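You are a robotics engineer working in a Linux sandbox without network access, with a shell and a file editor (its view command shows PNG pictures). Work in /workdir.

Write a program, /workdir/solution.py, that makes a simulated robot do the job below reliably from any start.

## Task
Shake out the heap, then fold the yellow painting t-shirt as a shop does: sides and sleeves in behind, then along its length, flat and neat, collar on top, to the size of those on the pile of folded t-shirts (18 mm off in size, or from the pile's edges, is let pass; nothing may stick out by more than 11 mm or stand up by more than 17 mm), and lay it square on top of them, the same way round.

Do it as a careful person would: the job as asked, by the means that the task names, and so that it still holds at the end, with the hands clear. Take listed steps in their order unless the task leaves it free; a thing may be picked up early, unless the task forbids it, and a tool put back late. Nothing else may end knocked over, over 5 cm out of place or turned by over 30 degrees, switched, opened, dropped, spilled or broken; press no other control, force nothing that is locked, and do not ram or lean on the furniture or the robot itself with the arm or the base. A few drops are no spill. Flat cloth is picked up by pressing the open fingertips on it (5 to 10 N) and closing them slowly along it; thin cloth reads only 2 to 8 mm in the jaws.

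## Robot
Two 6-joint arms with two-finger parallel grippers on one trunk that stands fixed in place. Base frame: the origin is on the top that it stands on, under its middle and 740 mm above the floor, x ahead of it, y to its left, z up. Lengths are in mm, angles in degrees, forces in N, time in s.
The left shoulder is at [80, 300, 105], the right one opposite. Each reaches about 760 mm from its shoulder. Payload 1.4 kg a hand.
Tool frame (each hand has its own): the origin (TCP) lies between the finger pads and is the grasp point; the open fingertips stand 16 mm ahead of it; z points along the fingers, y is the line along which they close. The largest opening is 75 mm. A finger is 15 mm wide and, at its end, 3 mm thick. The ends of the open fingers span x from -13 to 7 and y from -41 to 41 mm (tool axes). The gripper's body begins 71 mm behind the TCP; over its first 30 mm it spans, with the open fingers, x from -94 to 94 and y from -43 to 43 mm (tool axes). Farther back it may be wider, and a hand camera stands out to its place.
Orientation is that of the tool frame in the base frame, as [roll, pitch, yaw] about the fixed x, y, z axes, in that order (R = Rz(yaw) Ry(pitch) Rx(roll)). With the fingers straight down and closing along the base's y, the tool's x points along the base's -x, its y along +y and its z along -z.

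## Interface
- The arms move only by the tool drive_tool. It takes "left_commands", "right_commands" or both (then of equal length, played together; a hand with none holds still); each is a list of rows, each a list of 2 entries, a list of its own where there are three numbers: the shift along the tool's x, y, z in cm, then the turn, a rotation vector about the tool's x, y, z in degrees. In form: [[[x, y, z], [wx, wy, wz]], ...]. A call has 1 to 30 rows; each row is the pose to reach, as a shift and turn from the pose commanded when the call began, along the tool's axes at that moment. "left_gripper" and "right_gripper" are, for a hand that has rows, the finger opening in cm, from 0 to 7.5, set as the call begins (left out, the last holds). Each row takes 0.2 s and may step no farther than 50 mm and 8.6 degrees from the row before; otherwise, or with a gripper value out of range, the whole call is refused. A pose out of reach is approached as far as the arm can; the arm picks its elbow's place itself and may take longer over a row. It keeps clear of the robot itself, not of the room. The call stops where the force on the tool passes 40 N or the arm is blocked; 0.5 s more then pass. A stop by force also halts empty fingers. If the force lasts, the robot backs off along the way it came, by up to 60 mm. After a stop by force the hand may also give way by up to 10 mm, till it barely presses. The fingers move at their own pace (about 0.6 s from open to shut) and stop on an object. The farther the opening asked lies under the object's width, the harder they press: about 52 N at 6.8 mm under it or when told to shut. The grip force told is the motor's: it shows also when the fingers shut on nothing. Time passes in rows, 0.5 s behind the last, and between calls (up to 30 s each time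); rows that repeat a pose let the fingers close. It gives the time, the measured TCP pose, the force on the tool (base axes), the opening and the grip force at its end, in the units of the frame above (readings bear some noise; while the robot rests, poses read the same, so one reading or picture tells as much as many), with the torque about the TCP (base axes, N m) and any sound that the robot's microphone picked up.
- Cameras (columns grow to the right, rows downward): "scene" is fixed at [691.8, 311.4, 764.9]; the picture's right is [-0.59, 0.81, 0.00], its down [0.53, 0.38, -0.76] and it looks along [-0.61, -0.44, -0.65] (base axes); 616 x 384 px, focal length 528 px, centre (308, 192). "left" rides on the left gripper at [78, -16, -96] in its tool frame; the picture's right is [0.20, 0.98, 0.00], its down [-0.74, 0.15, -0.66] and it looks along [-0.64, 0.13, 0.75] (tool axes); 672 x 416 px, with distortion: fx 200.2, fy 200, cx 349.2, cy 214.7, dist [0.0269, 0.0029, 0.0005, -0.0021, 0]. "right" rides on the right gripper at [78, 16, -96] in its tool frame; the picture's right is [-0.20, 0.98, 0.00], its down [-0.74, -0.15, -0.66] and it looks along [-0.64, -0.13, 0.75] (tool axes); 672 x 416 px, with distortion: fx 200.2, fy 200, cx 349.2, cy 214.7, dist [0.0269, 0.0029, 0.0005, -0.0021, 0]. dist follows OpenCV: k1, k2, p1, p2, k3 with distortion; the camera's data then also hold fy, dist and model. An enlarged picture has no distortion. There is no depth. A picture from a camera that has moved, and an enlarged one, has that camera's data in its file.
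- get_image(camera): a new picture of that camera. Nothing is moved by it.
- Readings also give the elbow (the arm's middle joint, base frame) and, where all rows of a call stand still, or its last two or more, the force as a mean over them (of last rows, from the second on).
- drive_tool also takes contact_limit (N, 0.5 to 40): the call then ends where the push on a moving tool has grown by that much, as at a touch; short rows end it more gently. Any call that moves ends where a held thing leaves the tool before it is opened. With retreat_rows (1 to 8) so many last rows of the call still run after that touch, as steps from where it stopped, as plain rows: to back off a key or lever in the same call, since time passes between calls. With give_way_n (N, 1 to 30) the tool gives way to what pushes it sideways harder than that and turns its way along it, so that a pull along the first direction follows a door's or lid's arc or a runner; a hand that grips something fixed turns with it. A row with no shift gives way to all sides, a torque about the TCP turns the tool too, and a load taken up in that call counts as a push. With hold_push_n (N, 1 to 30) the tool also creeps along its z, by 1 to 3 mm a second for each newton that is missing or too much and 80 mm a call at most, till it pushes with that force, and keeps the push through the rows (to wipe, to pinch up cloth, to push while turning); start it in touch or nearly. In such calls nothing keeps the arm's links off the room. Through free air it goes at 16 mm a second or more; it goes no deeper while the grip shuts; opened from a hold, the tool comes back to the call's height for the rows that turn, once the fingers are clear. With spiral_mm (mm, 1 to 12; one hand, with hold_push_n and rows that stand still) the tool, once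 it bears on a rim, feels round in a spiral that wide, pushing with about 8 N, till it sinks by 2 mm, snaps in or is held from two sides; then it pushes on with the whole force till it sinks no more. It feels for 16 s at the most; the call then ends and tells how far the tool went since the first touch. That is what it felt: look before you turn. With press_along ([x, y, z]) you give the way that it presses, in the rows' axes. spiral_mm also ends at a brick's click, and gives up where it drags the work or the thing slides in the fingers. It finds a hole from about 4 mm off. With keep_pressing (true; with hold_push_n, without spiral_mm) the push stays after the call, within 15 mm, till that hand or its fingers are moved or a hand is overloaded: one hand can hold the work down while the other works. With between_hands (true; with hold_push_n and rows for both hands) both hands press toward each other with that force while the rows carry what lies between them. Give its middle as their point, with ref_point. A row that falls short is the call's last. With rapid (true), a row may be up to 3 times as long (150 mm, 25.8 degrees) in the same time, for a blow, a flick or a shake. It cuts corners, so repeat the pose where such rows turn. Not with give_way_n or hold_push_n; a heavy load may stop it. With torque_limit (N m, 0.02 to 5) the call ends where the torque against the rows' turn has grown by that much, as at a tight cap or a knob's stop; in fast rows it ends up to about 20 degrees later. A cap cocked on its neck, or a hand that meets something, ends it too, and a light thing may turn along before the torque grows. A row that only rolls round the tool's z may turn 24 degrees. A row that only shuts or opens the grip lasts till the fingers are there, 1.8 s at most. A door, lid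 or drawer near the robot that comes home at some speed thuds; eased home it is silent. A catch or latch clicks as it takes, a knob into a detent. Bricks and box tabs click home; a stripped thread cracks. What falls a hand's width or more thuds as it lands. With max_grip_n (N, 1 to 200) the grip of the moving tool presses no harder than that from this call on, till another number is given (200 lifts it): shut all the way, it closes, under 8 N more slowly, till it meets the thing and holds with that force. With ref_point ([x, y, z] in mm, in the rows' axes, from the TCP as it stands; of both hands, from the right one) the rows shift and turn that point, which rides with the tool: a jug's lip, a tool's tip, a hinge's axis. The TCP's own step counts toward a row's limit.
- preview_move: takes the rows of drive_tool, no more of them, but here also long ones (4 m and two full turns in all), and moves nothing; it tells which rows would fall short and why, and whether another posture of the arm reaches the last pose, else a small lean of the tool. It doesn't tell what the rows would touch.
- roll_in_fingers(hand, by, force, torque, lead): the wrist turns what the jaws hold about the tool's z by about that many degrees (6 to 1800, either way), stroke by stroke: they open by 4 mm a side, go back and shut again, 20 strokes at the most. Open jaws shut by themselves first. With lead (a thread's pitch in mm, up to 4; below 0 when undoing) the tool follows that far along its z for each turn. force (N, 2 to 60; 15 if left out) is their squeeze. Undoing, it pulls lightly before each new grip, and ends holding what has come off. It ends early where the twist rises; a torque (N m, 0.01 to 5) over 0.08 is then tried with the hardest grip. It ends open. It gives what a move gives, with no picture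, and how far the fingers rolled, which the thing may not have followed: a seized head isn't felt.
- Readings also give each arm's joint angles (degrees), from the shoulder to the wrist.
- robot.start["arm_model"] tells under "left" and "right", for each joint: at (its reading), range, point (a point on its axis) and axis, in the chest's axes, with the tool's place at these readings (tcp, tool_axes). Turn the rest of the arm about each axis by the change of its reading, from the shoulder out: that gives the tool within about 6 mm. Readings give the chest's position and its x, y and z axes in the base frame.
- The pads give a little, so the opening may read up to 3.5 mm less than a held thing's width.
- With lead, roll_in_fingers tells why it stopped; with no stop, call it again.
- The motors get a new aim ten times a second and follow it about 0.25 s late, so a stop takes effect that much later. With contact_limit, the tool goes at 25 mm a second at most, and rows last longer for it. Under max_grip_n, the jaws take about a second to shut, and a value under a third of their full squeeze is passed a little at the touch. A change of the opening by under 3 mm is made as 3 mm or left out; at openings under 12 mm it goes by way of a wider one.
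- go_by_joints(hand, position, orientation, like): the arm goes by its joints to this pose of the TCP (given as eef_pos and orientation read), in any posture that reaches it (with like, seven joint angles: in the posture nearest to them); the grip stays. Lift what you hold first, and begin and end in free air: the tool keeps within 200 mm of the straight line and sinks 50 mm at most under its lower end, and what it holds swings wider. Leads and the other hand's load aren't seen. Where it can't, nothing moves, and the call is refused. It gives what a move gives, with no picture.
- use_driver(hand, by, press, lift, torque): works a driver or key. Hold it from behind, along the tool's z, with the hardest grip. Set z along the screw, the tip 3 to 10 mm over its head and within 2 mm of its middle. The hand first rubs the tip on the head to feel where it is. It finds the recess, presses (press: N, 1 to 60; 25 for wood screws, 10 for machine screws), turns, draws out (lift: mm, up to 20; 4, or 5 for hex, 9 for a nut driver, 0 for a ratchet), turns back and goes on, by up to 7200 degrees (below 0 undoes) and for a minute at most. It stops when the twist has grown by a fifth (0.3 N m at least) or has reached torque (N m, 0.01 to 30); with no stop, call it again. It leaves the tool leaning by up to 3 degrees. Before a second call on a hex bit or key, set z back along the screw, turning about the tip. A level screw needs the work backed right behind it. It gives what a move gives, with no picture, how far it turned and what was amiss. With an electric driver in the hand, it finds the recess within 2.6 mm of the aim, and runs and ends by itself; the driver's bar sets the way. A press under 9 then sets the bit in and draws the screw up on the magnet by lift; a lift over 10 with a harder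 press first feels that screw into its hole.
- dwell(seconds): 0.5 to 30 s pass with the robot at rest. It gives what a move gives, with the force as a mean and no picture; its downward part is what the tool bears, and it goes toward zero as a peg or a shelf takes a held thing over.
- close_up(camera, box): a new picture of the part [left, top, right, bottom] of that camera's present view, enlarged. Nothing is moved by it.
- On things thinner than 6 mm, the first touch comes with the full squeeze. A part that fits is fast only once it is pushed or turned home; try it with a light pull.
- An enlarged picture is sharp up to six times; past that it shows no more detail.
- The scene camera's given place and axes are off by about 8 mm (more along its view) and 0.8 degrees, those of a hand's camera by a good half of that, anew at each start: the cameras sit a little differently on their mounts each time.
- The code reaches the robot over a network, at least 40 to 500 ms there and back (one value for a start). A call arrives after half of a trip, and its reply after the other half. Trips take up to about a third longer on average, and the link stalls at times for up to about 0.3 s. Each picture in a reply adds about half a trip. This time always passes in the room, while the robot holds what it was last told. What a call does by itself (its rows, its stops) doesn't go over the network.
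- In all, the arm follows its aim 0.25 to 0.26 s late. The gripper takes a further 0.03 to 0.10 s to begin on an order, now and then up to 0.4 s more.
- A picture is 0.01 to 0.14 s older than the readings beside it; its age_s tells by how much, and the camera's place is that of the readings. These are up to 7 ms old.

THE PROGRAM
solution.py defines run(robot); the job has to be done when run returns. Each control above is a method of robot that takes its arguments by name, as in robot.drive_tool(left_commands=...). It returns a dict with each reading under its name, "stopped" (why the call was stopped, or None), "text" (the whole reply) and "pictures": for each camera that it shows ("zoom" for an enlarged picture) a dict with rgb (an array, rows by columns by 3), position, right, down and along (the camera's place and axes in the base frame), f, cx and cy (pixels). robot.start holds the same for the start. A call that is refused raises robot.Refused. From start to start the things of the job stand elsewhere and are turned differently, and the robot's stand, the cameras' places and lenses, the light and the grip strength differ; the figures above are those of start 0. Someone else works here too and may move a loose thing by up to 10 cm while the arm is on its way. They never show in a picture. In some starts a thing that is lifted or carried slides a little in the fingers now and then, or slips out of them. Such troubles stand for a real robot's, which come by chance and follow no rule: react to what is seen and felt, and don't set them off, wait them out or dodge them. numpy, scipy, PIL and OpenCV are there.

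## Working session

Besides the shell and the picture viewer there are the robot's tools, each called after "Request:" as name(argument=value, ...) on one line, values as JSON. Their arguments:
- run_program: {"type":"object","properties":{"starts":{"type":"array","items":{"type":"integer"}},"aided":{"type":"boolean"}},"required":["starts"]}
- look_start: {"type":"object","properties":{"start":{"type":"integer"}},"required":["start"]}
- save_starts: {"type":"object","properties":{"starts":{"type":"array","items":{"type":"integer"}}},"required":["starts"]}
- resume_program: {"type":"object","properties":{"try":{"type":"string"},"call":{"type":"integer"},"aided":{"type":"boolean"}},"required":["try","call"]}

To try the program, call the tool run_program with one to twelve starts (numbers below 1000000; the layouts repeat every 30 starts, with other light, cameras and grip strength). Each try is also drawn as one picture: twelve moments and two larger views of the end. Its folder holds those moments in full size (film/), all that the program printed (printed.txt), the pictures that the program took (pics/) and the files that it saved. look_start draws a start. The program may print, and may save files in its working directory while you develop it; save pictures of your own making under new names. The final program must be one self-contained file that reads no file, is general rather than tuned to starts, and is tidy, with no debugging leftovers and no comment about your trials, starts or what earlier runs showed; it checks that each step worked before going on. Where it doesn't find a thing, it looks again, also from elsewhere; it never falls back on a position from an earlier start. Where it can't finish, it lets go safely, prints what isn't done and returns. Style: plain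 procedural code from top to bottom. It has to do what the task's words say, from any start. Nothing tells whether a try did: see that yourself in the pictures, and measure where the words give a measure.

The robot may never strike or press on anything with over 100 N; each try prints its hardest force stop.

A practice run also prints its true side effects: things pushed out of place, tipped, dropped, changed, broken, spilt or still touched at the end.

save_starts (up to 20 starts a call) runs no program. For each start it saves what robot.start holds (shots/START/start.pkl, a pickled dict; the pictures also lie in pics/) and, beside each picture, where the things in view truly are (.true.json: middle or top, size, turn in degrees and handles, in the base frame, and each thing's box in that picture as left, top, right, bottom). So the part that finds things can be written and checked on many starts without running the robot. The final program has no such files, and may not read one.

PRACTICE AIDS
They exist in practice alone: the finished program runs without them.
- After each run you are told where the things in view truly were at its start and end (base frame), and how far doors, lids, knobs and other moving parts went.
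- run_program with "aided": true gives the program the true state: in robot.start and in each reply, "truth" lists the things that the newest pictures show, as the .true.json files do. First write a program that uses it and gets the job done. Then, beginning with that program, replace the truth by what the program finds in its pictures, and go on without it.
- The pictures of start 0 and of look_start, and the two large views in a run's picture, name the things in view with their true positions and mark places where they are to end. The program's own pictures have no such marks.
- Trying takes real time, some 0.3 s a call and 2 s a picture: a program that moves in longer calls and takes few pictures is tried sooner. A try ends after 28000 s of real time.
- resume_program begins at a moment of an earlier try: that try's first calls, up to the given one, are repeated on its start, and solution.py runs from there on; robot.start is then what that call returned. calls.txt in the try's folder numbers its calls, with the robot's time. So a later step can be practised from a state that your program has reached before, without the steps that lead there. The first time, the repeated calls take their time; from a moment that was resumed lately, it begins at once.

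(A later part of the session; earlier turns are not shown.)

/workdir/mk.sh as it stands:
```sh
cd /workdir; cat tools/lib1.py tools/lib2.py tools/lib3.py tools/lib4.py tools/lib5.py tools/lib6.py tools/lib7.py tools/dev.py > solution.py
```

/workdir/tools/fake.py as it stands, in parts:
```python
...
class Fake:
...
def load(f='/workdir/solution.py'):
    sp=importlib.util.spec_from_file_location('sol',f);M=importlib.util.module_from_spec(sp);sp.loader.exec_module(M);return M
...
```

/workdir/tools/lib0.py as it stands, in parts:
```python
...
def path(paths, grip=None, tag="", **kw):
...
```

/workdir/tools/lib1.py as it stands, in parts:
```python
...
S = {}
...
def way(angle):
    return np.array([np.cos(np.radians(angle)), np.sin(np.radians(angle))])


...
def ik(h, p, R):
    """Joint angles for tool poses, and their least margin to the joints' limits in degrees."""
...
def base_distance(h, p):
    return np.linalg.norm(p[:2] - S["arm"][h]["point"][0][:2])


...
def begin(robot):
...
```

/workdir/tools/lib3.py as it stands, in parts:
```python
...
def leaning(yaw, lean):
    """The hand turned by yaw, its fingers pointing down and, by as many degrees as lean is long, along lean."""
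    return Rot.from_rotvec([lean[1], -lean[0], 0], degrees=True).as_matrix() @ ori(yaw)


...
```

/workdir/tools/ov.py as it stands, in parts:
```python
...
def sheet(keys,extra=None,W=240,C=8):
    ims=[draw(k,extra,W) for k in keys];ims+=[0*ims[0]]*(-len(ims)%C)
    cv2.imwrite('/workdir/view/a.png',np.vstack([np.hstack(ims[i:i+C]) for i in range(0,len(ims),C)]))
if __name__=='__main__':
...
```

View /workdir/view/a1.png

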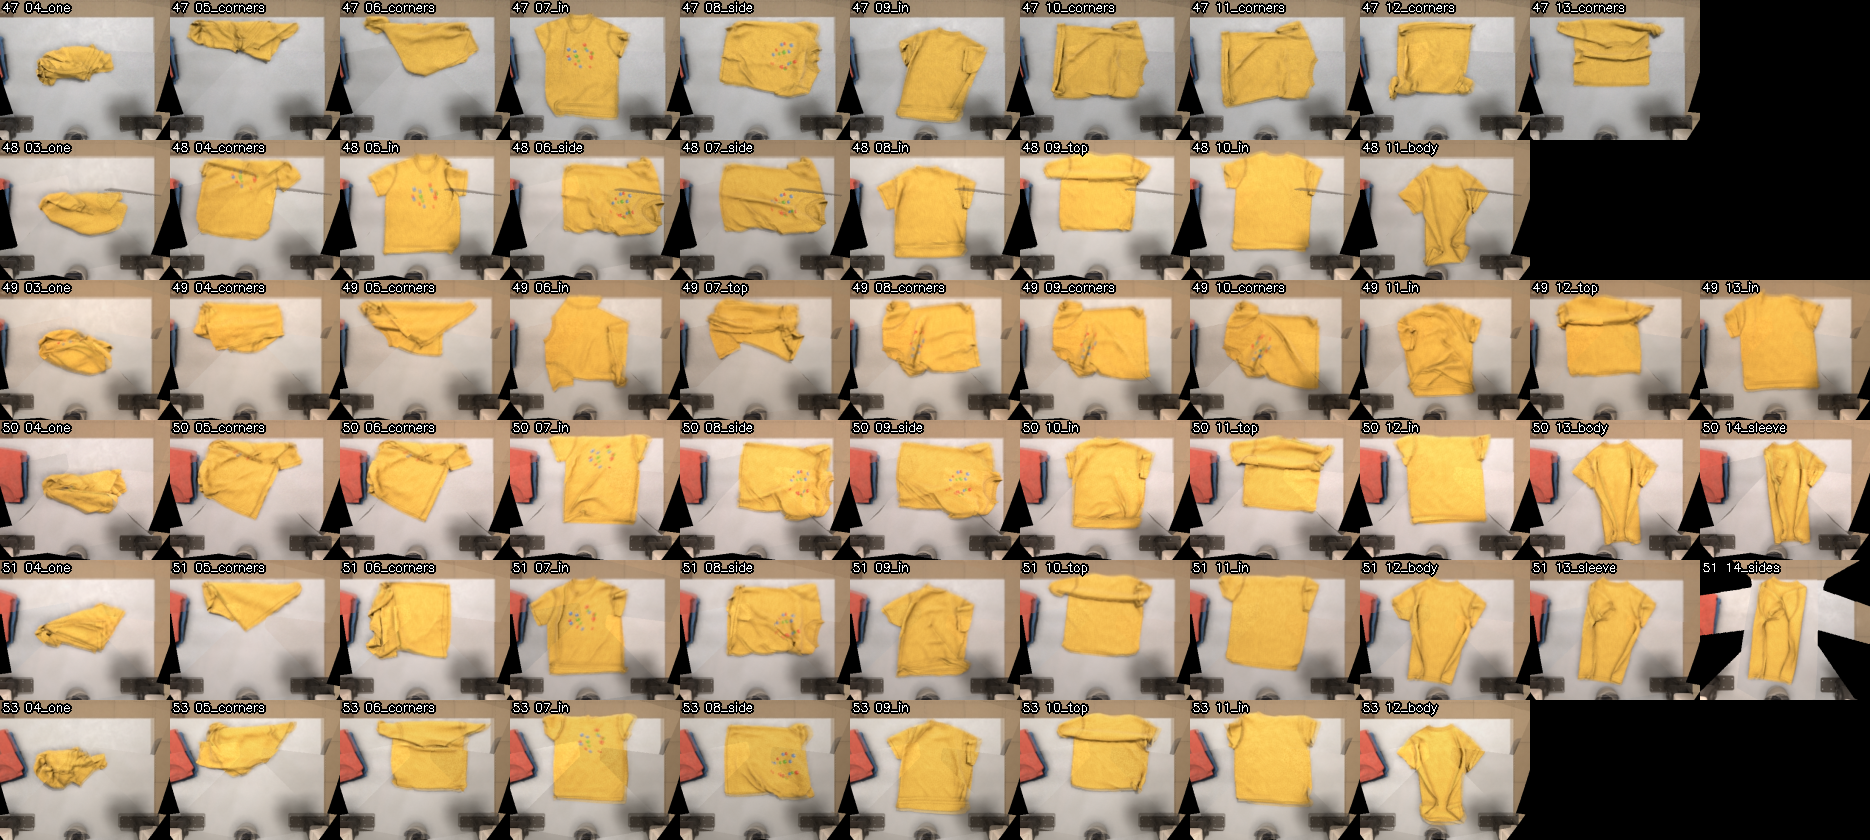

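View /workdir/view/a2.png

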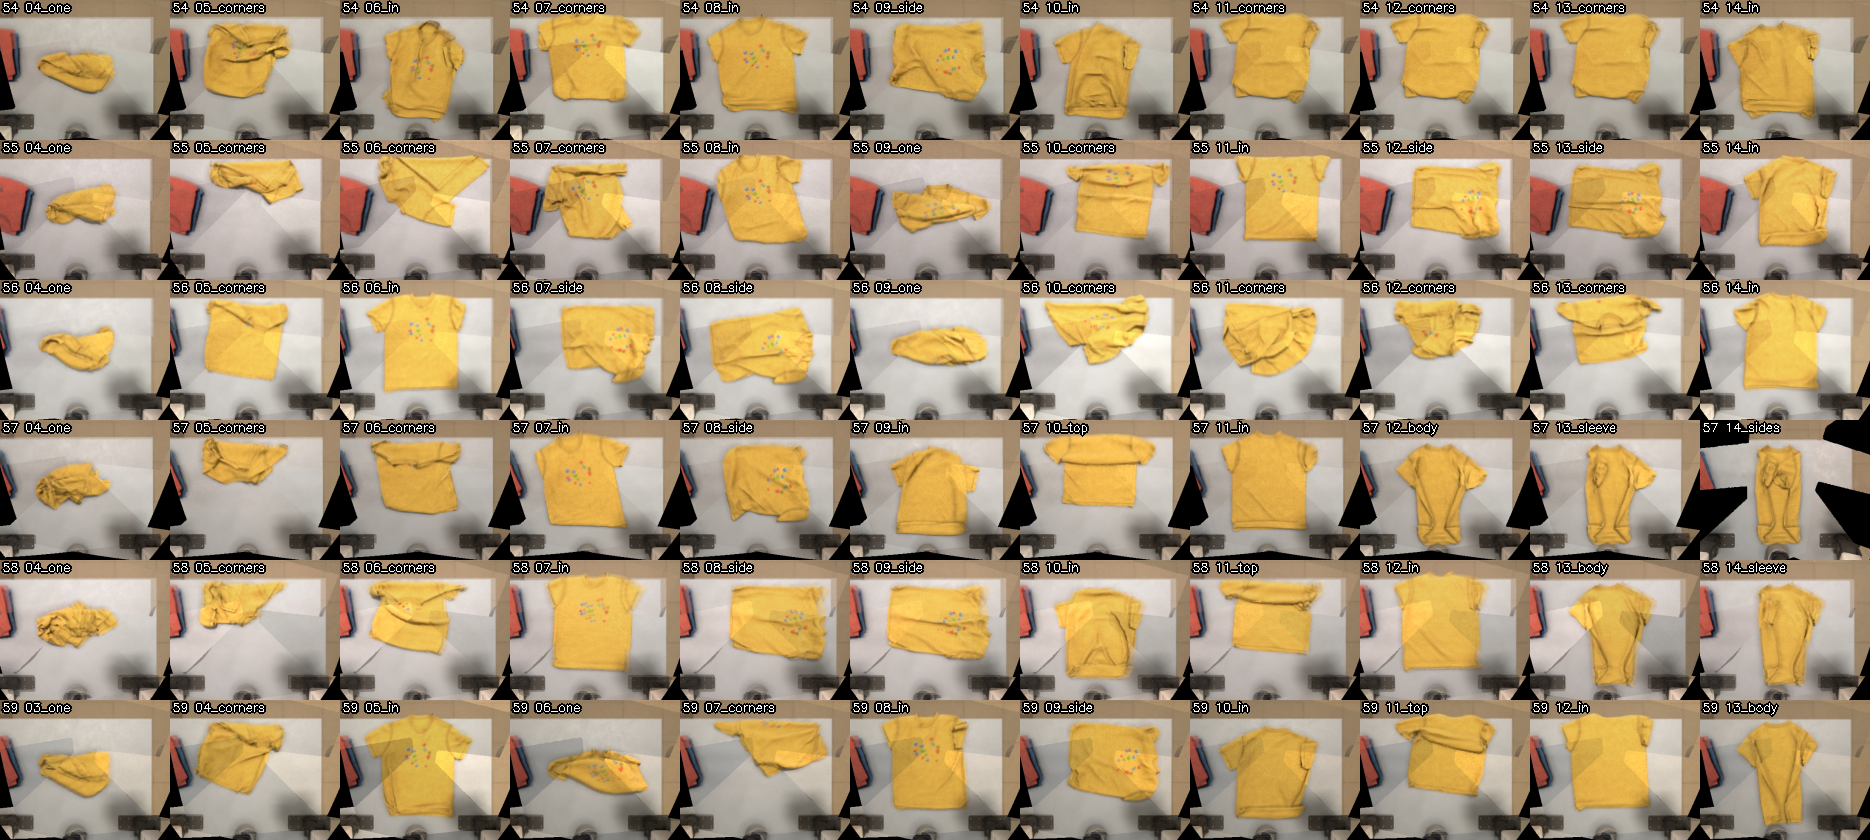

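```bash
cd /workdir; W=300 F=10 L=99 python - <<'E'
import cv2,glob,numpy as np
rows=[]
for s in (50,51,57,58,59):
    fs=sorted(glob.glob(f'/workdir/runs/025_start{s}/[0-9][0-9]_*.png'))[-6:]
    r=[]
    for f in fs:
        im=cv2.imread(f)
        if im.shape[1]>300: im=im[20:310,70:330]
        im=cv2.resize(im,(310,int(310*im.shape[0]/im.shape[1])),interpolation=cv2.INTER_CUBIC)
        c=np.zeros((346,310,3),np.uint8);c[:im.shape[0]]=im[:346]
        cv2.putText(c,str(s)+' '+f.split('/')[-1][:-4],(2,12),0,.45,(255,255,255),1);r.append(c)
    rows.append(np.hstack(r))
cv2.imwrite('view/a.png',np.vstack(rows))
E
ls runs/025_start50 runs/025_start50/film; grep -A14 "^PACKET" runs/025_start50/log.txt | cut -c1-250;  grep -A14 "^PACKET" runs/025_start58/log.txt | cut -c1-250
```

```text
runs/025_start50:
01_pile.pkl
02_pile.pkl
03_heap.pkl
03_heap.png
04_one.pkl
04_one.png
05_corners.pkl
05_corners.png
06_corners.pkl
06_corners.png
07_in.pkl
07_in.png
08_side.pkl
08_side.png
09_side.pkl
09_side.png
10_in.pkl
10_in.png
11_top.pkl
11_top.png
12_in.pkl
12_in.png
13_body.pkl
13_body.png
14_sleeve.pkl
14_sleeve.png
15_sides.pkl
15_sides.png
15_st_sides.pkl
16_length.pkl
16_length.png
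16_st_length.pkl
17_pile.pkl
18_dragged.pkl
18_dragged.png
19_patted.pkl
19_patted.png
calls.txt
film
film.png
log.txt
pics
printed.txt
solution.py

runs/025_start50/film:
00_0s.png
01_24s.png
02_44s.png
03_66s.png
04_94s.png
05_115s.png
06_154s.png
07_188s.png
08_235s.png
09_292s.png
10_342s.png
11_417s.png
PACKET [356 -61] -3 [224 241] [9. 7.] 444.0
aside t=367.5/2586 | r [ 382 -449  325] e[ 0 -1  1]/0 tilt45 F[0 0 0] o75.0 g0 c408 
pile t=369.3/2587 | l [339 291 315] e[ 1 -1  1]/0 tilt42 F[ 0  0 -2] o74.6 g0 c486 
pile t=371.7/2590 | l [508 475 290] e[-3  0 -1]/0 tilt34 F[-3 -1 -2] o74.6 g0 c543 
PILE [380. 324.] -3.2 [199.8 233. ] true ([377.0, 331.0, 31.0], -4.0)
over t=374.8/2594 | l [360  36  95] e[2 2 0]/0 tilt16 F[0 0 0] o49.6 g0 c343 
press t=376.4/2604 | l [361  36  26] e[ 1  2 -7]/1 tilt17 F[ 2  0 12] o49.5 g0 c347 
shut t=378.6/2639 | l [361  34  25] e[ 1  3 -5]/2 tilt18 F[-2  2  8] o7.0 g43 c347 
drag t=383.7/2711 | l [383 423  73] e[ 2  4 -2]/1 tilt18 F[-3 -2  0] o6.6 g42 c538 
open t=384.9/2726 | l [384 425  72] e[ 1  3 -2]/0 tilt18 F[-3 -1  0] o43.7 g0 c538 
off t=386.5/2738 | l [381 436 164] e[1 0 1]/0 tilt17 F[ 0  0 -2] o43.7 g0 c532 
pile t=388.7/2739 | l [340 292 314] e[ 0 -2  2]/0 tilt42 F[ 0  0 -1] o74.6 g0 c487 
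pile t=391.2/2743 | l [507 476 289] e[-2 -1  0]/0 tilt34 F[-1 -2 -2] o74.6 g0 c543 
ONPILE dragged [[12, -44], [45, 24], [0, 2], [26, -26]] size [206 246] off [-29   4] 83.1 out [31. 23.]
   T [[350, 160, 9], [314, 226, 63], [410, 417, 55], [435, 219, 35]] [282, 328, 43] 0.3 87.0
PACKET [343 -27] 0 [183 233] [11.  8.] 276.0
aside t=368.4/2859 | r [ 384 -450  325] e[-2  0  1]/0 tilt45 F[2 0 2] o75.1 g0 c408 
pile t=370.4/2861 | l [358 355 316] e[0 0 1]/0 tilt42 F[ 0 -1 -2] o75.1 g0 c502 
pile t=372.7/2865 | l [510 561 294] e[ 1  3 -2]/1 tilt42 F[1 0 0] o75.1 g0 c550 
PILE [394. 395.] 6.7 [200. 236.] true ([393.0, 401.0, 31.0], 6.0)
over t=375.9/2870 | l [342  50  95] e[1 1 0]/0 tilt15 F[ 3 -2  2] o49.7 g0 c341 
press t=377.5/2878 | l [341  50  25] e[ 1  1 -6]/1 tilt16 F[ 1  1 12] o49.5 g0 c345 
shut t=379.9/2906 | l [342  48  24] e[ 1  3 -5]/2 tilt17 F[0 1 8] o6.7 g43 c343 
drag t=385.3/2978 | l [385 476  72] e[-1  2 -2]/1 tilt15 F[ 0 -1  1] o6.5 g41 c545 
open t=386.4/2990 | l [386 477  71] e[-2  0 -1]/0 tilt15 F[3 2 2] o43.6 g0 c545 
off t=387.9/3001 | l [380 486 165] e[-1  0  0]/0 tilt16 F[5 4 3] o43.6 g0 c539 
pile t=390.1/3003 | l [358 356 316] e[0 0 0]/0 tilt42 F[2 2 4] o74.5 g0 c502 
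pile t=392.3/3006 | l [511 565 295] e[ 0 -1 -3]/1 tilt42 F[-3 -2 -3] o74.5 g0 c551 
ONPILE dragged [[-25, -41], [45, -3], [-39, -47], [50, -24]] size [212 204] off [-46   1] 28.9 out [29. 13.]
   T [[367, 290, 44], [378, 471, 50], [375, 424, 54], [358, 294, 51]] [344, 378, 43] 0.24 91.0
```

View /workdir/view/a.png

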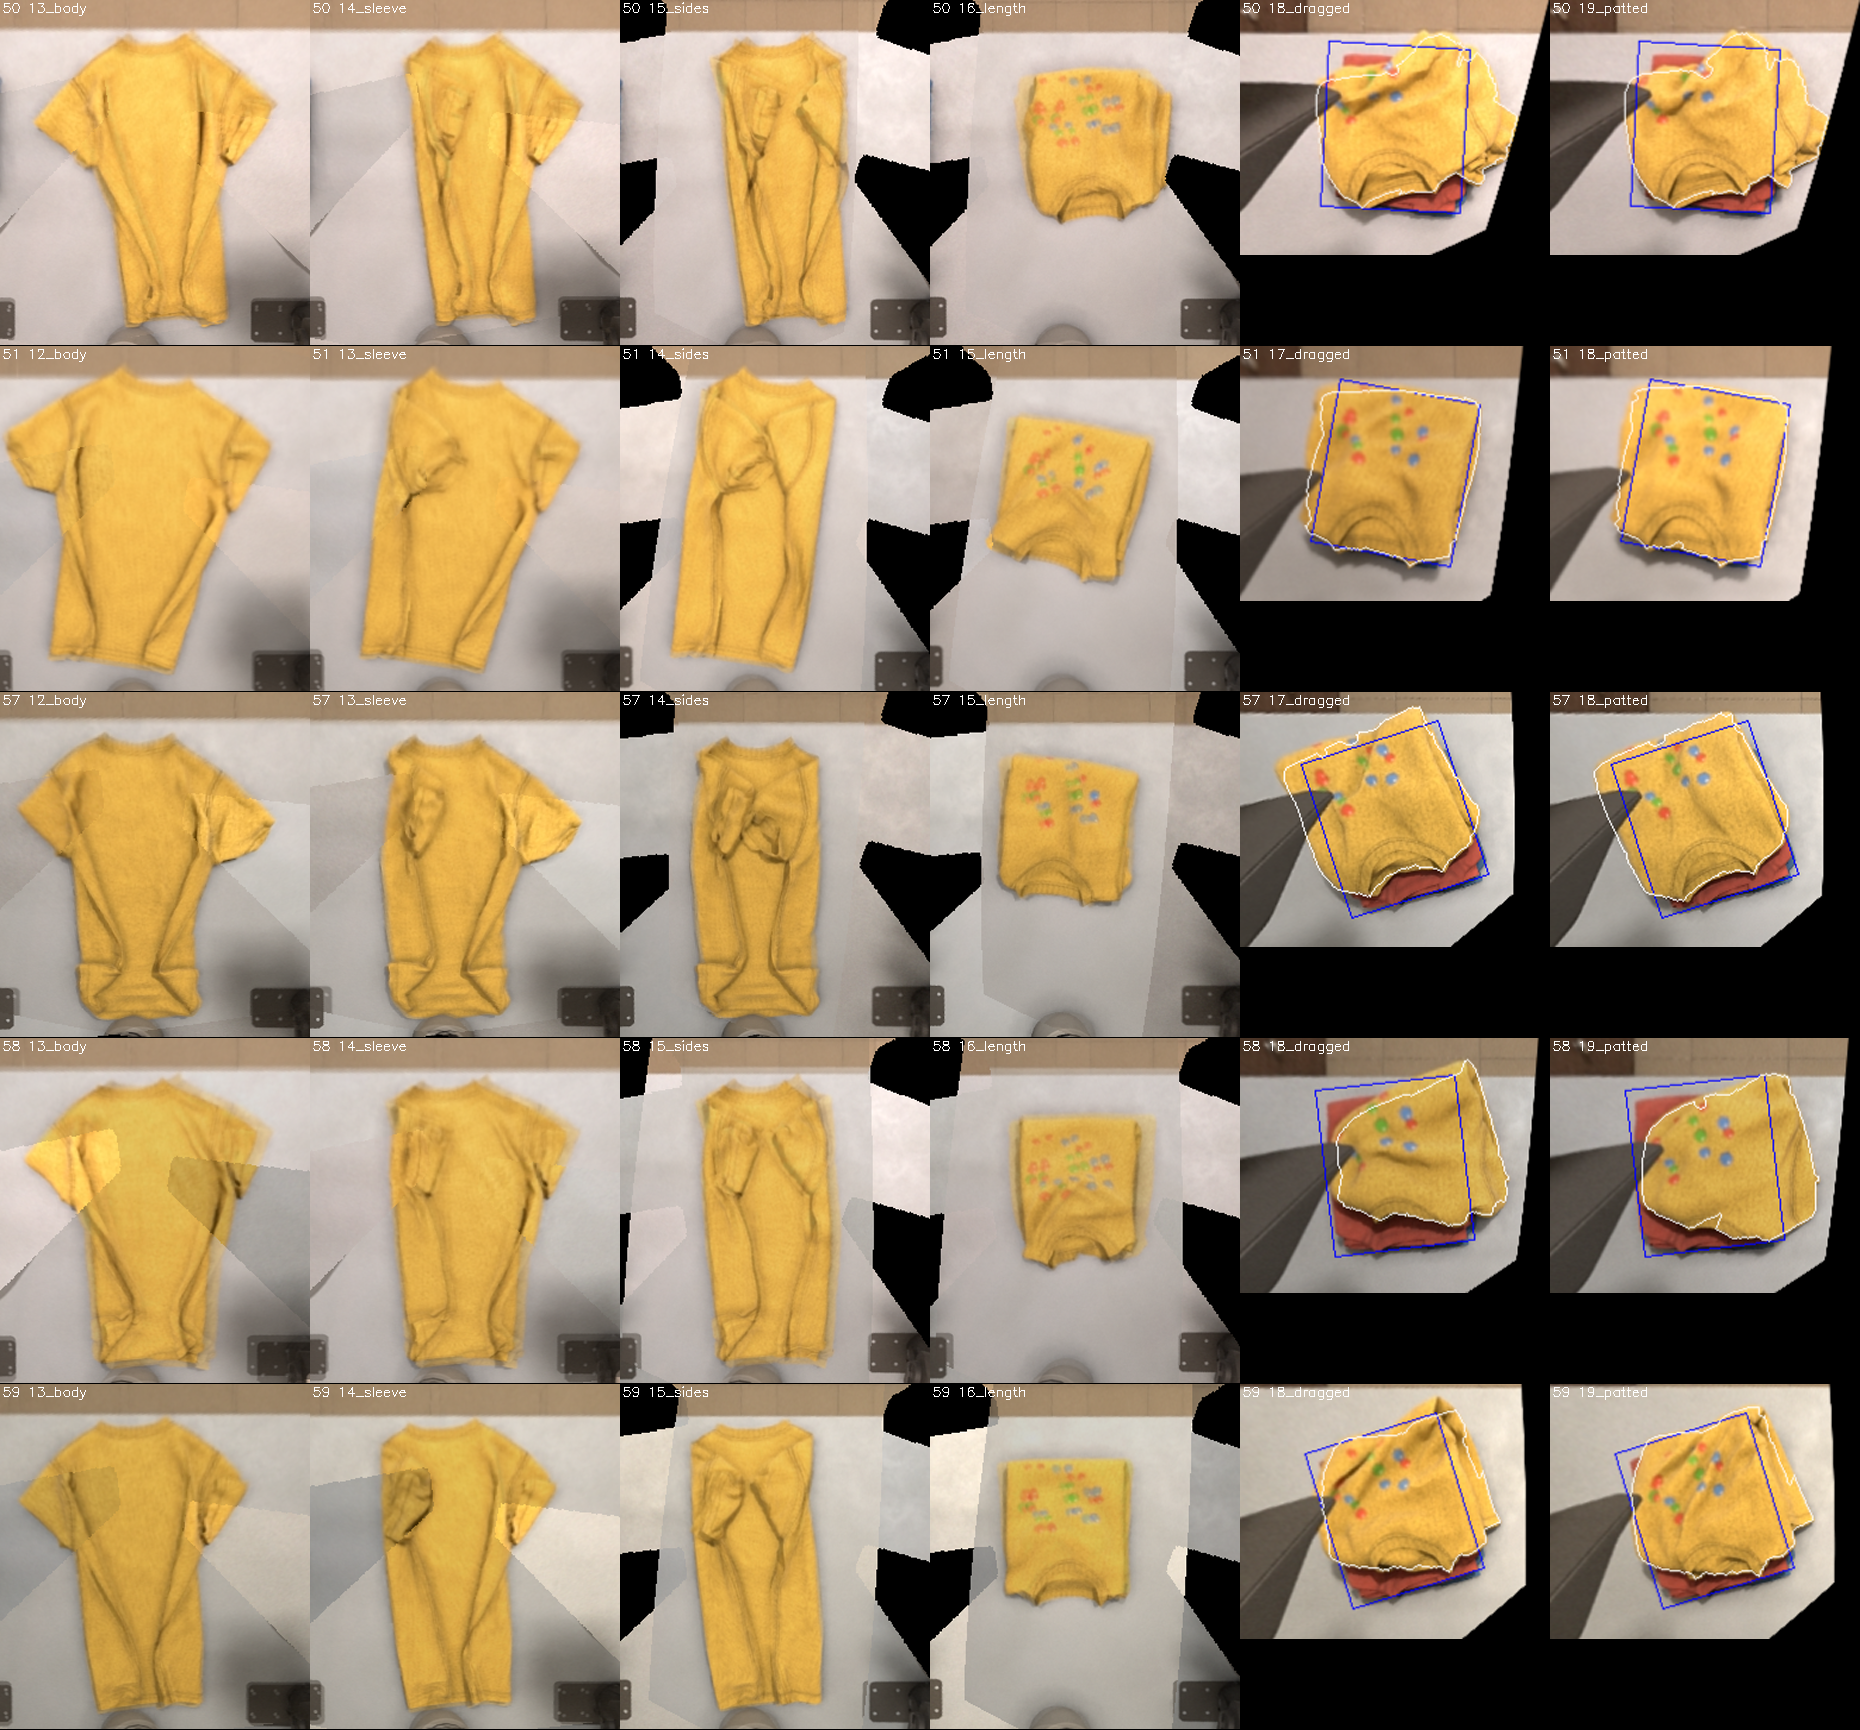

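```bash
cd /workdir; for f in $(grep -l "^drag" runs/*/log.txt); do echo "== $f"; grep -B3 -A0 "^drag" $f | grep -E "^(press|shut|drag)" | cut -c1-120; grep -E "^(PACKET|ONPILE|   TC)" $f | cut -c1-150; done 2>/dev/null | tail -150
```

```text
== runs/014_start14/log.txt
press t=175.0/17 | l [372  66  24] e[ 0  0 -4]/0 tilt16 F[ 4 -2  6] o49.9 g0 c349 
shut t=180.6/94 | l [372  63  24] e[ 0  2 -4]/1 tilt17 F[-2  2  4] o6.8 g27 c350 
drag t=184.0/136 | l [339 350 122] e[ 1  0 -1]/0 tilt16 F[-2 -1 -2] o6.7 g26 c517 
drag t=188.6/192 | l [329 516  73] e[ 2  4 -2]/1 tilt17 F[-2 -4  0] o6.8 g27 c433 
== runs/020_start14/log.txt
press t=187.7/332 | l [345  22  25] e[-1  1 -5]/1 tilt16 F[ 3 -1  9] o49.9 g0 c309 
shut t=189.5/344 | l [347  20  24] e[-2  4 -4]/1 tilt17 F[1 0 3] o7.4 g34 c309 
drag t=193.1/364 | l [343 339 120] e[-3  0  1]/0 tilt16 F[0 0 0] o7.0 g33 c516 
drag t=197.8/400 | l [334 505  72] e[-3  3 -1]/1 tilt17 F[-1 -2  2] o7.2 g32 c428 
== runs/021_start24/log.txt
press t=231.5/1998 | l [380  74  24] e[ 0  0 -4]/1 tilt16 F[ 5 -1 13] o49.9 g0 c387 
shut t=232.7/2019 | l [377  68  25] e[ 3  5 -6]/3 tilt18 F[-1  1  9] o5.8 g54 c383 
drag t=237.8/2098 | l [377 506  72] e[ 2  1 -2]/1 tilt14 F[-3 -3  0] o5.5 g54 c549 
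== runs/021_start25/log.txt
press t=339.2/2761 | l [376  21  23] e[ 0 -1 -3]/0 tilt12 F[-1  0  3] o49.6 g0 c335 
shut t=341.1/2785 | l [375  17  24] e[ 1  3 -4]/1 tilt14 F[ 2 -1  4] o7.2 g36 c333 
drag t=346.6/2847 | l [361 417  73] e[ 4  5 -2]/2 tilt17 F[-3 -3  0] o7.0 g35 c534 
== runs/021_start26/log.txt
press t=349.1/2890 | l [319  56  23] e[-1 -1 -3]/1 tilt14 F[ 4 -1 12] o50.0 g0 c352 
shut t=350.7/2903 | l [318  54  20] e[ 0  1 -1]/1 tilt14 F[-1  0  4] o3.4 g60 c351 
drag t=356.6/2967 | l [381 537  76] e[-3  2 -5]/1 tilt13 F[-2 -2 -2] o3.4 g60 c554 
== runs/021_start29/log.txt
press t=240.8/1885 | l [339  65  22] e[ 1  0 -3]/0 tilt14 F[ 3 -1  7] o50.0 g0 c352 
shut t=242.1/1903 | l [339  62  22] e[ 1  3 -3]/1 tilt15 F[-1 -1  4] o5.5 g51 c352 
drag t=247.5/1983 | l [304 465  70] e[-1  3  1]/1 tilt14 F[2 1 2] o5.2 g51 c539 
== runs/021_start30/log.txt
press t=357.9/2931 | l [414  64  22] e[ 0  0 -3]/0 tilt12 F[-2  0  7] o50.0 g0 c348 
shut t=360.1/2955 | l [415  64  19] e[-1  0  0]/1 tilt12 F[ 3 -2  2] o3.8 g52 c349 
drag t=365.4/3000 | l [359 505  73] e[-1  4 -2]/2 tilt16 F[-4 -4  0] o3.8 g52 c550 
== runs/021_start31/log.txt
press t=403.2/3257 | l [446 175  22] e[ 1  0 -2]/0 tilt14 F[2 0 5] o49.6 g0 c495 
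shut t=408.8/3291 | l [445 174  20] e[ 2  0 -1]/0 tilt15 F[1 0 1] o2.2 g20 c495 
drag t=413.8/3324 | l [298 548  71] e[ 2  5 -1]/1 tilt15 F[-1 -4  0] o2.2 g20 c554 
== runs/021_start45/log.txt
press t=399.5/3191 | l [352  -2  24] e[ 1  1 -5]/1 tilt17 F[ 4 -2  9] o49.9 g0 c310 
shut t=401.3/3205 | l [351  -9  26] e[ 2  8 -7]/3 tilt19 F[-1  1  6] o7.8 g54 c307 
drag t=407.0/3250 | l [294 431  71] e[-4  2 -1]/1 tilt17 F[3 0 3] o7.6 g53 c532 
== runs/021_start52/log.txt
press t=396.9/3062 | l [290  38  24] e[ 1 -1 -4]/0 tilt15 F[ 2 -1  5] o49.9 g0 c310 
shut t=399.2/3073 | l [290  37  24] e[ 1  0 -4]/0 tilt16 F[ 2 -2  3] o3.8 g57 c310 
drag t=405.1/3106 | l [364 538  76] e[ 1  3 -6]/1 tilt10 F[-6 -4 -2] o3.8 g57 c550 
== runs/025_start50/log.txt
press t=376.4/2604 | l [361  36  26] e[ 1  2 -7]/1 tilt17 F[ 2  0 12] o49.5 g0 c347 
shut t=378.6/2639 | l [361  34  25] e[ 1  3 -5]/2 tilt18 F[-2  2  8] o7.0 g43 c347 
drag t=383.7/2711 | l [383 423  73] e[ 2  4 -2]/1 tilt18 F[-3 -2  0] o6.6 g42 c538 
PACKET [356 -61] -3 [224 241] [9. 7.] 444.0
ONPILE dragged [[12, -44], [45, 24], [0, 2], [26, -26]] size [206 246] off [-29   4] 83.1 out [31. 23.]
   TC [[-104, 149], [114, 55], [62, -112], [-205, 31]] red [377.0, 331.0, 31.0] -4.0 top 87.0
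ONPILE patted [[16, -37], [44, 25], [0, 1], [23, -25]] size [200 258] off [-26   3] 85.2 out [36. 16.]
   TC [[-108, 148], [121, 44], [61, -112], [-205, 30]] red [377.0, 331.0, 31.0] -4.0 top 79.0
== runs/025_start51/log.txt
press t=322.2/2523 | l [370  79  23] e[ 1  0 -4]/0 tilt16 F[ 3 -1 13] o49.8 g0 c398 
shut t=324.2/2550 | l [368  75  23] e[ 3  4 -3]/2 tilt17 F[-3  1  7] o4.8 g53 c395 
drag t=329.2/2620 | l [397 484  71] e[ 0  4 -1]/1 tilt13 F[-4 -2 -1] o4.6 g53 c545 
PACKET [347 -14] -14 [219 233] [6. 7.] 572.0
ONPILE dragged [[25, -4], [13, 8], [14, 6], [-2, 6]] size [223 239] off [5 0] -1.2 out [7. 5.]
   TC [[94, 96], [99, -85], [-122, -103], [-124, 116]] red [383.0, 402.0, 31.0] -11.0 top 88.0
ONPILE patted [[23, 2], [9, 11], [13, 3], [-1, 6]] size [222 239] off [5 1] -0.1 out [3. 7.]
   TC [[99, 95], [99, -85], [-122, -103], [-123, 119]] red [383.0, 402.0, 31.0] -11.0 top 79.0
== runs/025_start57/log.txt
press t=375.6/2834 | l [374  82  25] e[-1  0 -5]/1 tilt16 F[ 2 -1  8] o50.9 g0 c386 
shut t=377.9/2855 | l [374  77  25] e[ 0  5 -6]/2 tilt18 F[-2  1  6] o6.7 g44 c384 
drag t=383.6/2910 | l [346 518  71] e[-3 -1  0]/1 tilt16 F[3 1 1] o6.5 g43 c551 
PACKET [367  -8] -4 [206 223] [6. 5.] 576.0
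ONPILE dragged [[31, 15], [-1, 35], [12, -19], [-6, -26]] size [227 222] off [11 22] 9.8 out [7. 9.]
   TC [[-88, 143], [117, 118], [104, -70], [-95, -69]] red [365.0, 423.0, 31.0] 19.0 top 82.0
ONPILE patted [[33, 15], [-2, 27], [12, -12], [-4, -22]] size [227 228] off [12 21] 10.3 out [ 5. 10.]
   TC [[-88, 143], [120, 120], [105, -76], [-96, -70]] red [365.0, 422.0, 31.0] 19.0 top 77.0
== runs/025_start58/log.txt
press t=377.5/2878 | l [341  50  25] e[ 1  1 -6]/1 tilt16 F[ 1  1 12] o49.5 g0 c345 
shut t=379.9/2906 | l [342  48  24] e[ 1  3 -5]/2 tilt17 F[0 1 8] o6.7 g43 c343 
drag t=385.3/2978 | l [385 476  72] e[-1  2 -2]/1 tilt15 F[ 0 -1  1] o6.5 g41 c545 
PACKET [343 -27] 0 [183 233] [11.  8.] 276.0
ONPILE dragged [[-25, -41], [45, -3], [-39, -47], [50, -24]] size [212 204] off [-46   1] 28.9 out [29. 13.]
   TC [[-129, 124], [78, 45], [32, -76], [-150, -73]] red [392.0, 405.0, 31.0] 7.0 top 91.0
ONPILE patted [[-22, -39], [46, -7], [-21, -34], [48, -4]] size [214 229] off [-48  -7] 35.4 out [29. 10.]
   TC [[-131, 129], [70, 53], [26, -86], [-157, -83]] red [391.0, 408.0, 31.0] 5.0 top 79.0
== runs/025_start59/log.txt
press t=360.0/2788 | l [354  78  22] e[ 2  0 -3]/0 tilt14 F[0 0 6] o49.7 g0 c370 
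shut t=362.0/2813 | l [354  72  24] e[ 1  6 -4]/2 tilt15 F[ 0 -1  5] o4.9 g49 c367 
drag t=367.0/2867 | l [308 464  70] e[-1  2  1]/1 tilt14 F[5 3 0] o4.9 g49 c540 
PACKET [354  -9] -1 [200 230] [1. 6.] 520.0
ONPILE dragged [[-2, 3], [35, 1], [-11, -37], [36, -11]] size [221 207] off [-19   9] 4.8 out [19. 13.]
   TC [[-123, 107], [48, 122], [105, -39], [-148, -52]] red [334.0, 375.0, 31.0] 17.0 top 99.0
ONPILE patted [[0, 7], [27, 9], [-8, -25], [41, -5]] size [220 217] off [-18   9] 6.4 out [20. 14.]
   TC [[-126, 121], [56, 119], [108, -42], [-151, -51]] red [334.0, 375.0, 31.0] 17.0 top 84.0
```

```bash
cd /workdir; for r in 014_start14 020_start14 021_start24 021_start25 021_start26 021_start29 021_start30 021_start31 021_start45 021_start52; do ls runs/$r | grep -E "png" | tail -4 | tr '\n' ' '; echo; done; python - <<'E'
import cv2,glob,numpy as np
r=[]
for s in "014_start14 020_start14 021_start24 021_start25 021_start26 021_start29 021_start30 021_start31 021_start45 021_start52".split():
    fs=sorted(glob.glob(f'/workdir/runs/{s}/[0-9][0-9]_*.png'))[-2:]
    for f in fs:
        im=cv2.imread(f)
        im=cv2.resize(im,(370,int(370*im.shape[0]/im.shape[1])),interpolation=cv2.INTER_CUBIC)
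        c=np.zeros((305,370,3),np.uint8);c[:im.shape[0]]=im[:305]
        cv2.putText(c,str(s)+' '+f.split('/')[-1][:-4],(2,12),0,.45,(255,255,255),1);r.append(c)
while len(r)%4: r.append(r[0]*0)
cv2.imwrite('view/a.png',np.vstack([np.hstack(r[i:i+4]) for i in range(0,len(r),4)]))
E
```

```text
film.png 
01_flat.png 02_body.png film.png 
06_body.png 07_sides.png 09_length.png film.png 
10_body.png 11_sides.png 13_length.png film.png 
09_body.png 10_sides.png 11_length.png film.png 
06_body.png 07_sides.png 09_length.png film.png 
11_body.png 12_sides.png 14_length.png film.png 
12_body.png 13_sides.png 15_length.png film.png 
12_body.png 13_sides.png 15_length.png film.png 
11_body.png 12_sides.png 13_length.png film.png 
```

View /workdir/view/a.png

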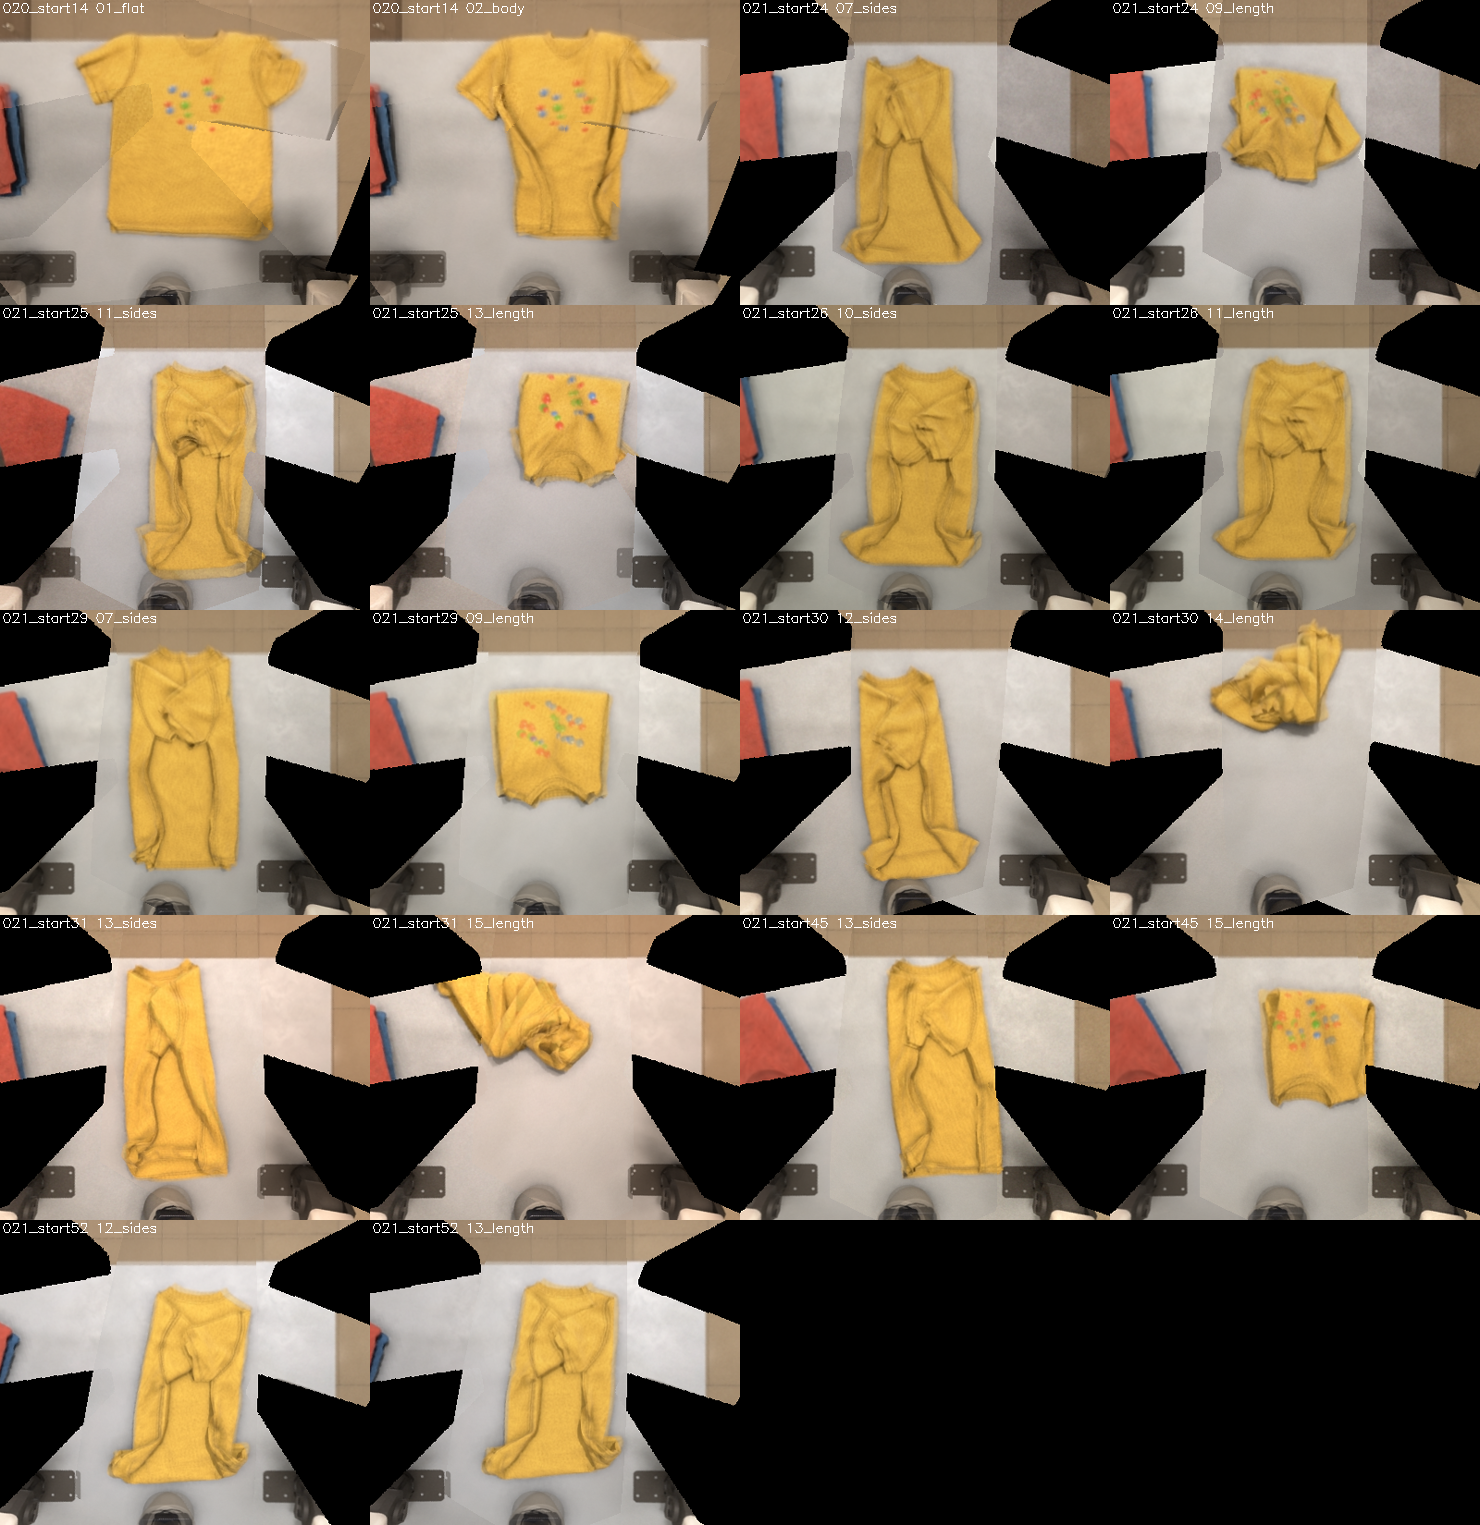

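```bash
cd /workdir; cat tools/dry.py | head -80; ls shots | head -40; python - <<'E'
import json,glob
for s in range(30):
    t=json.load(open(glob.glob(f'/workdir/shots/{s}/pics/*scene*.true.json')[0]))
    t=t if isinstance(t,list) else t.get('things',t)
    for x in t:
        if 'red' in x['name']: print(s,x['centre'],x['yaw']-90,end=' | ')
E
```

```text
"""dry run of the whole job with recorded or drawn pictures"""
import sys,os,pickle,numpy as np,cv2,glob
sys.path.insert(0,'/workdir/tools');import fake
n=sys.argv[1];os.makedirs(f'/tmp/f_start{n}',exist_ok=True);os.chdir(f'/tmp/f_start{n}');os.system('rm -f *')
M=fake.load();F=fake.Fake(M,int(n)%30);M.S['dry']=1
def L(f):
    d=pickle.load(open('/workdir/runs/'+f+'.pkl','rb'));return (d[3],None) if 'st_' in f else (d[0],d[2])
G=lambda p:[f.split('runs/')[1][:-4] for f in sorted(glob.glob('/workdir/runs/'+p))]
seq=(sys.argv[2:] and sum([G(a) for a in sys.argv[2:]],[]) or [])+G('021_start29/0[1-6]*.pkl')+['021_start29/06_body','021_start29/06_body','021_start29/07_st_sides','021_start29/09_st_length']
state=dict(k=0);c,ang=pickle.load(open('/tmp/piles.pkl','rb'))[int(n)%30]
p0,R0=np.array(F.start['left_eef_pos']),M.Rot.from_euler('xyz',F.start['left_orientation'],degrees=True).as_matrix()
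def photo(h):
    q=M.joints(h)
    for Q in (M.OVERVIEW,M.CLOSE):
        if np.abs(q-Q[h]).max()<5 and np.abs(M.joints('right')-Q['right']).max()<5:
            k=state['k'];state['k']+=h=='right';pics,held=L(seq[min(k,len(seq)-1)])
            if held: M.S['held']=held
            if h=='left': M.log('## picture',seq[min(k,len(seq)-1)])
            return pics[h=='right']
    pic=M.prepare(h,F.start['pictures'][h]);p,R=M.pose(h)
    pic=dict(pic,position=p+R@R0.T@(pic['position']-p0),axes=R@R0.T@pic['axes'],rgb=np.full((416,672,3),150,np.uint8))
    if h=='left':
        yellow=M.S.get('dragged')
        t=np.linspace(-1,1,20);e=np.vstack([np.c_[t,0*t+1],np.c_[0*t+1,-t],np.c_[-t,0*t-1],np.c_[0*t-1,t]])*([107.5,122] if not yellow else [100,106])
        u,v=M.project(pic,np.c_[c+e@[M.way(ang+90),M.way(ang)],np.full(80,57 if yellow else 32)])
        cv2.fillPoly(pic['rgb'],[np.int32(np.round(np.c_[u,v]))],(220,170,60) if yellow else (190,70,60))
    return pic
M.photo=photo
d=M.drag_on
def drag(*a): r=d(*a);M.S['dragged']=1;return r
M.drag_on=drag
so=M.spread_out
def spread(g,*a):
    r=so(g,*a);k=seq[min(state['k'],len(seq)-1)].split('_')[-1];return k if k in('in','out') else 'out' if k=='side' else r
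M.spread_out=spread
M.run(F);print(n,'clock',F.r['clock'],c,ang)
0
1
10
11
12
13
14
15
16
17
18
19
2
20
21
22
23
24
25
26
27
28
29
3
4
5
6
7
8
9
0 [357.0, 412.0, 31.0] 7.0 | 1 [322.0, 417.0, 31.0] 8.0 | 2 [346.0, 387.0, 31.0] -4.0 | 3 [324.0, 383.0, 31.0] -7.0 | 4 [377.0, 358.0, 31.0] -9.0 | 5 [380.0, 424.0, 31.0] -1.0 | 6 [323.0, 410.0, 31.0] -8.0 | 7 [367.0, 352.0, 31.0] -3.0 | 8 [331.0, 463.0, 31.0] 1.0 | 9 [368.0, 426.0, 31.0] 4.0 | 10 [310.0, 400.0, 31.0] 10.0 | 11 [336.0, 338.0, 31.0] -2.0 | 12 [330.0, 361.0, 31.0] -11.0 | 13 [368.0, 339.0, 31.0] -13.0 | 14 [336.0, 415.0, 31.0] 3.0 | 15 [329.0, 342.0, 31.0] 27.0 | 16 [325.0, 445.0, 31.0] -16.0 | 17 [357.0, 429.0, 31.0] 4.0 | 18 [343.0, 411.0, 31.0] -7.0 | 19 [339.0, 429.0, 31.0] -6.0 | 20 [378.0, 331.0, 31.0] -4.0 | 21 [379.0, 379.0, 31.0] -11.0 | 22 [334.0, 450.0, 31.0] -21.0 | 23 [359.0, 364.0, 31.0] 21.0 | 24 [375.0, 373.0, 31.0] 0.0 | 25 [333.0, 325.0, 31.0] -16.0 | 26 [390.0, 431.0, 31.0] 9.0 | 27 [368.0, 417.0, 31.0] 17.0 | 28 [393.0, 401.0, 31.0] 6.0 | 29 [334.0, 375.0, 31.0] 16.0 | 
```

```bash
cd /workdir; sh mk.sh; mkdir -p /tmp/f_start0; cat > /tmp/rr.py <<'E'
import sys,os,pickle,numpy as np
sys.path.insert(0,'/workdir/tools');import fake
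os.chdir('/tmp/f_start0')
M=fake.load();F=fake.Fake(M,0);M.begin(F)
print(M.S['arm']['right']['lengths'],M.S['arm']['right']['wrist'],M.S['arm']['right']['range'])
piles=pickle.load(open('/tmp/piles.pkl','rb'))
for n,(c,a) in enumerate(piles):
    c=np.array(c[:2]);side=M.way(a+90);al=M.way(a)
    s='%2d %s %4.0f d=%3.0f R:'%(n,c,a,M.base_distance('right',c-80*side))
    for lean in (30,45,60,75):
        R=M.leaning(a+180,lean*side)
        best=None
        for R in (M.leaning(a,lean*side),M.leaning(a+180,lean*side)):
            p=np.r_[c-78*side,55]-16*R[:,2]
            q,m=M.ik('right',p,R)
            s+=' %4.0f'%m
        s+=' |'
    s+=' L:'
    for lean in (0,20,45):
        for R in (M.leaning(a,-lean*side),M.leaning(a+180,-lean*side)):
            p=np.r_[c+78*side,55]-16*R[:,2]
            q,m=M.ik('left',p,R)
            s+=' %4.0f'%m
        s+=' |'
    print(s)
E
python /tmp/rr.py
```

```text
[252.27191679 263.97223339  73.95851395] [-4.40297574e+01 -1.93708055e-04 -1.66301972e+02] [[-148.  173.]
 [ -88.  118.]
 [   2.  175.]
 [ -88.   88.]
 [   2.  178.]
 [-118.  118.]]Traceback (most recent call last):
  File "/tmp/rr.py", line 7, in <module>
    for n,(c,a) in enumerate(piles):
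          ^^^^^
TypeError: cannot unpack non-iterable int object
```

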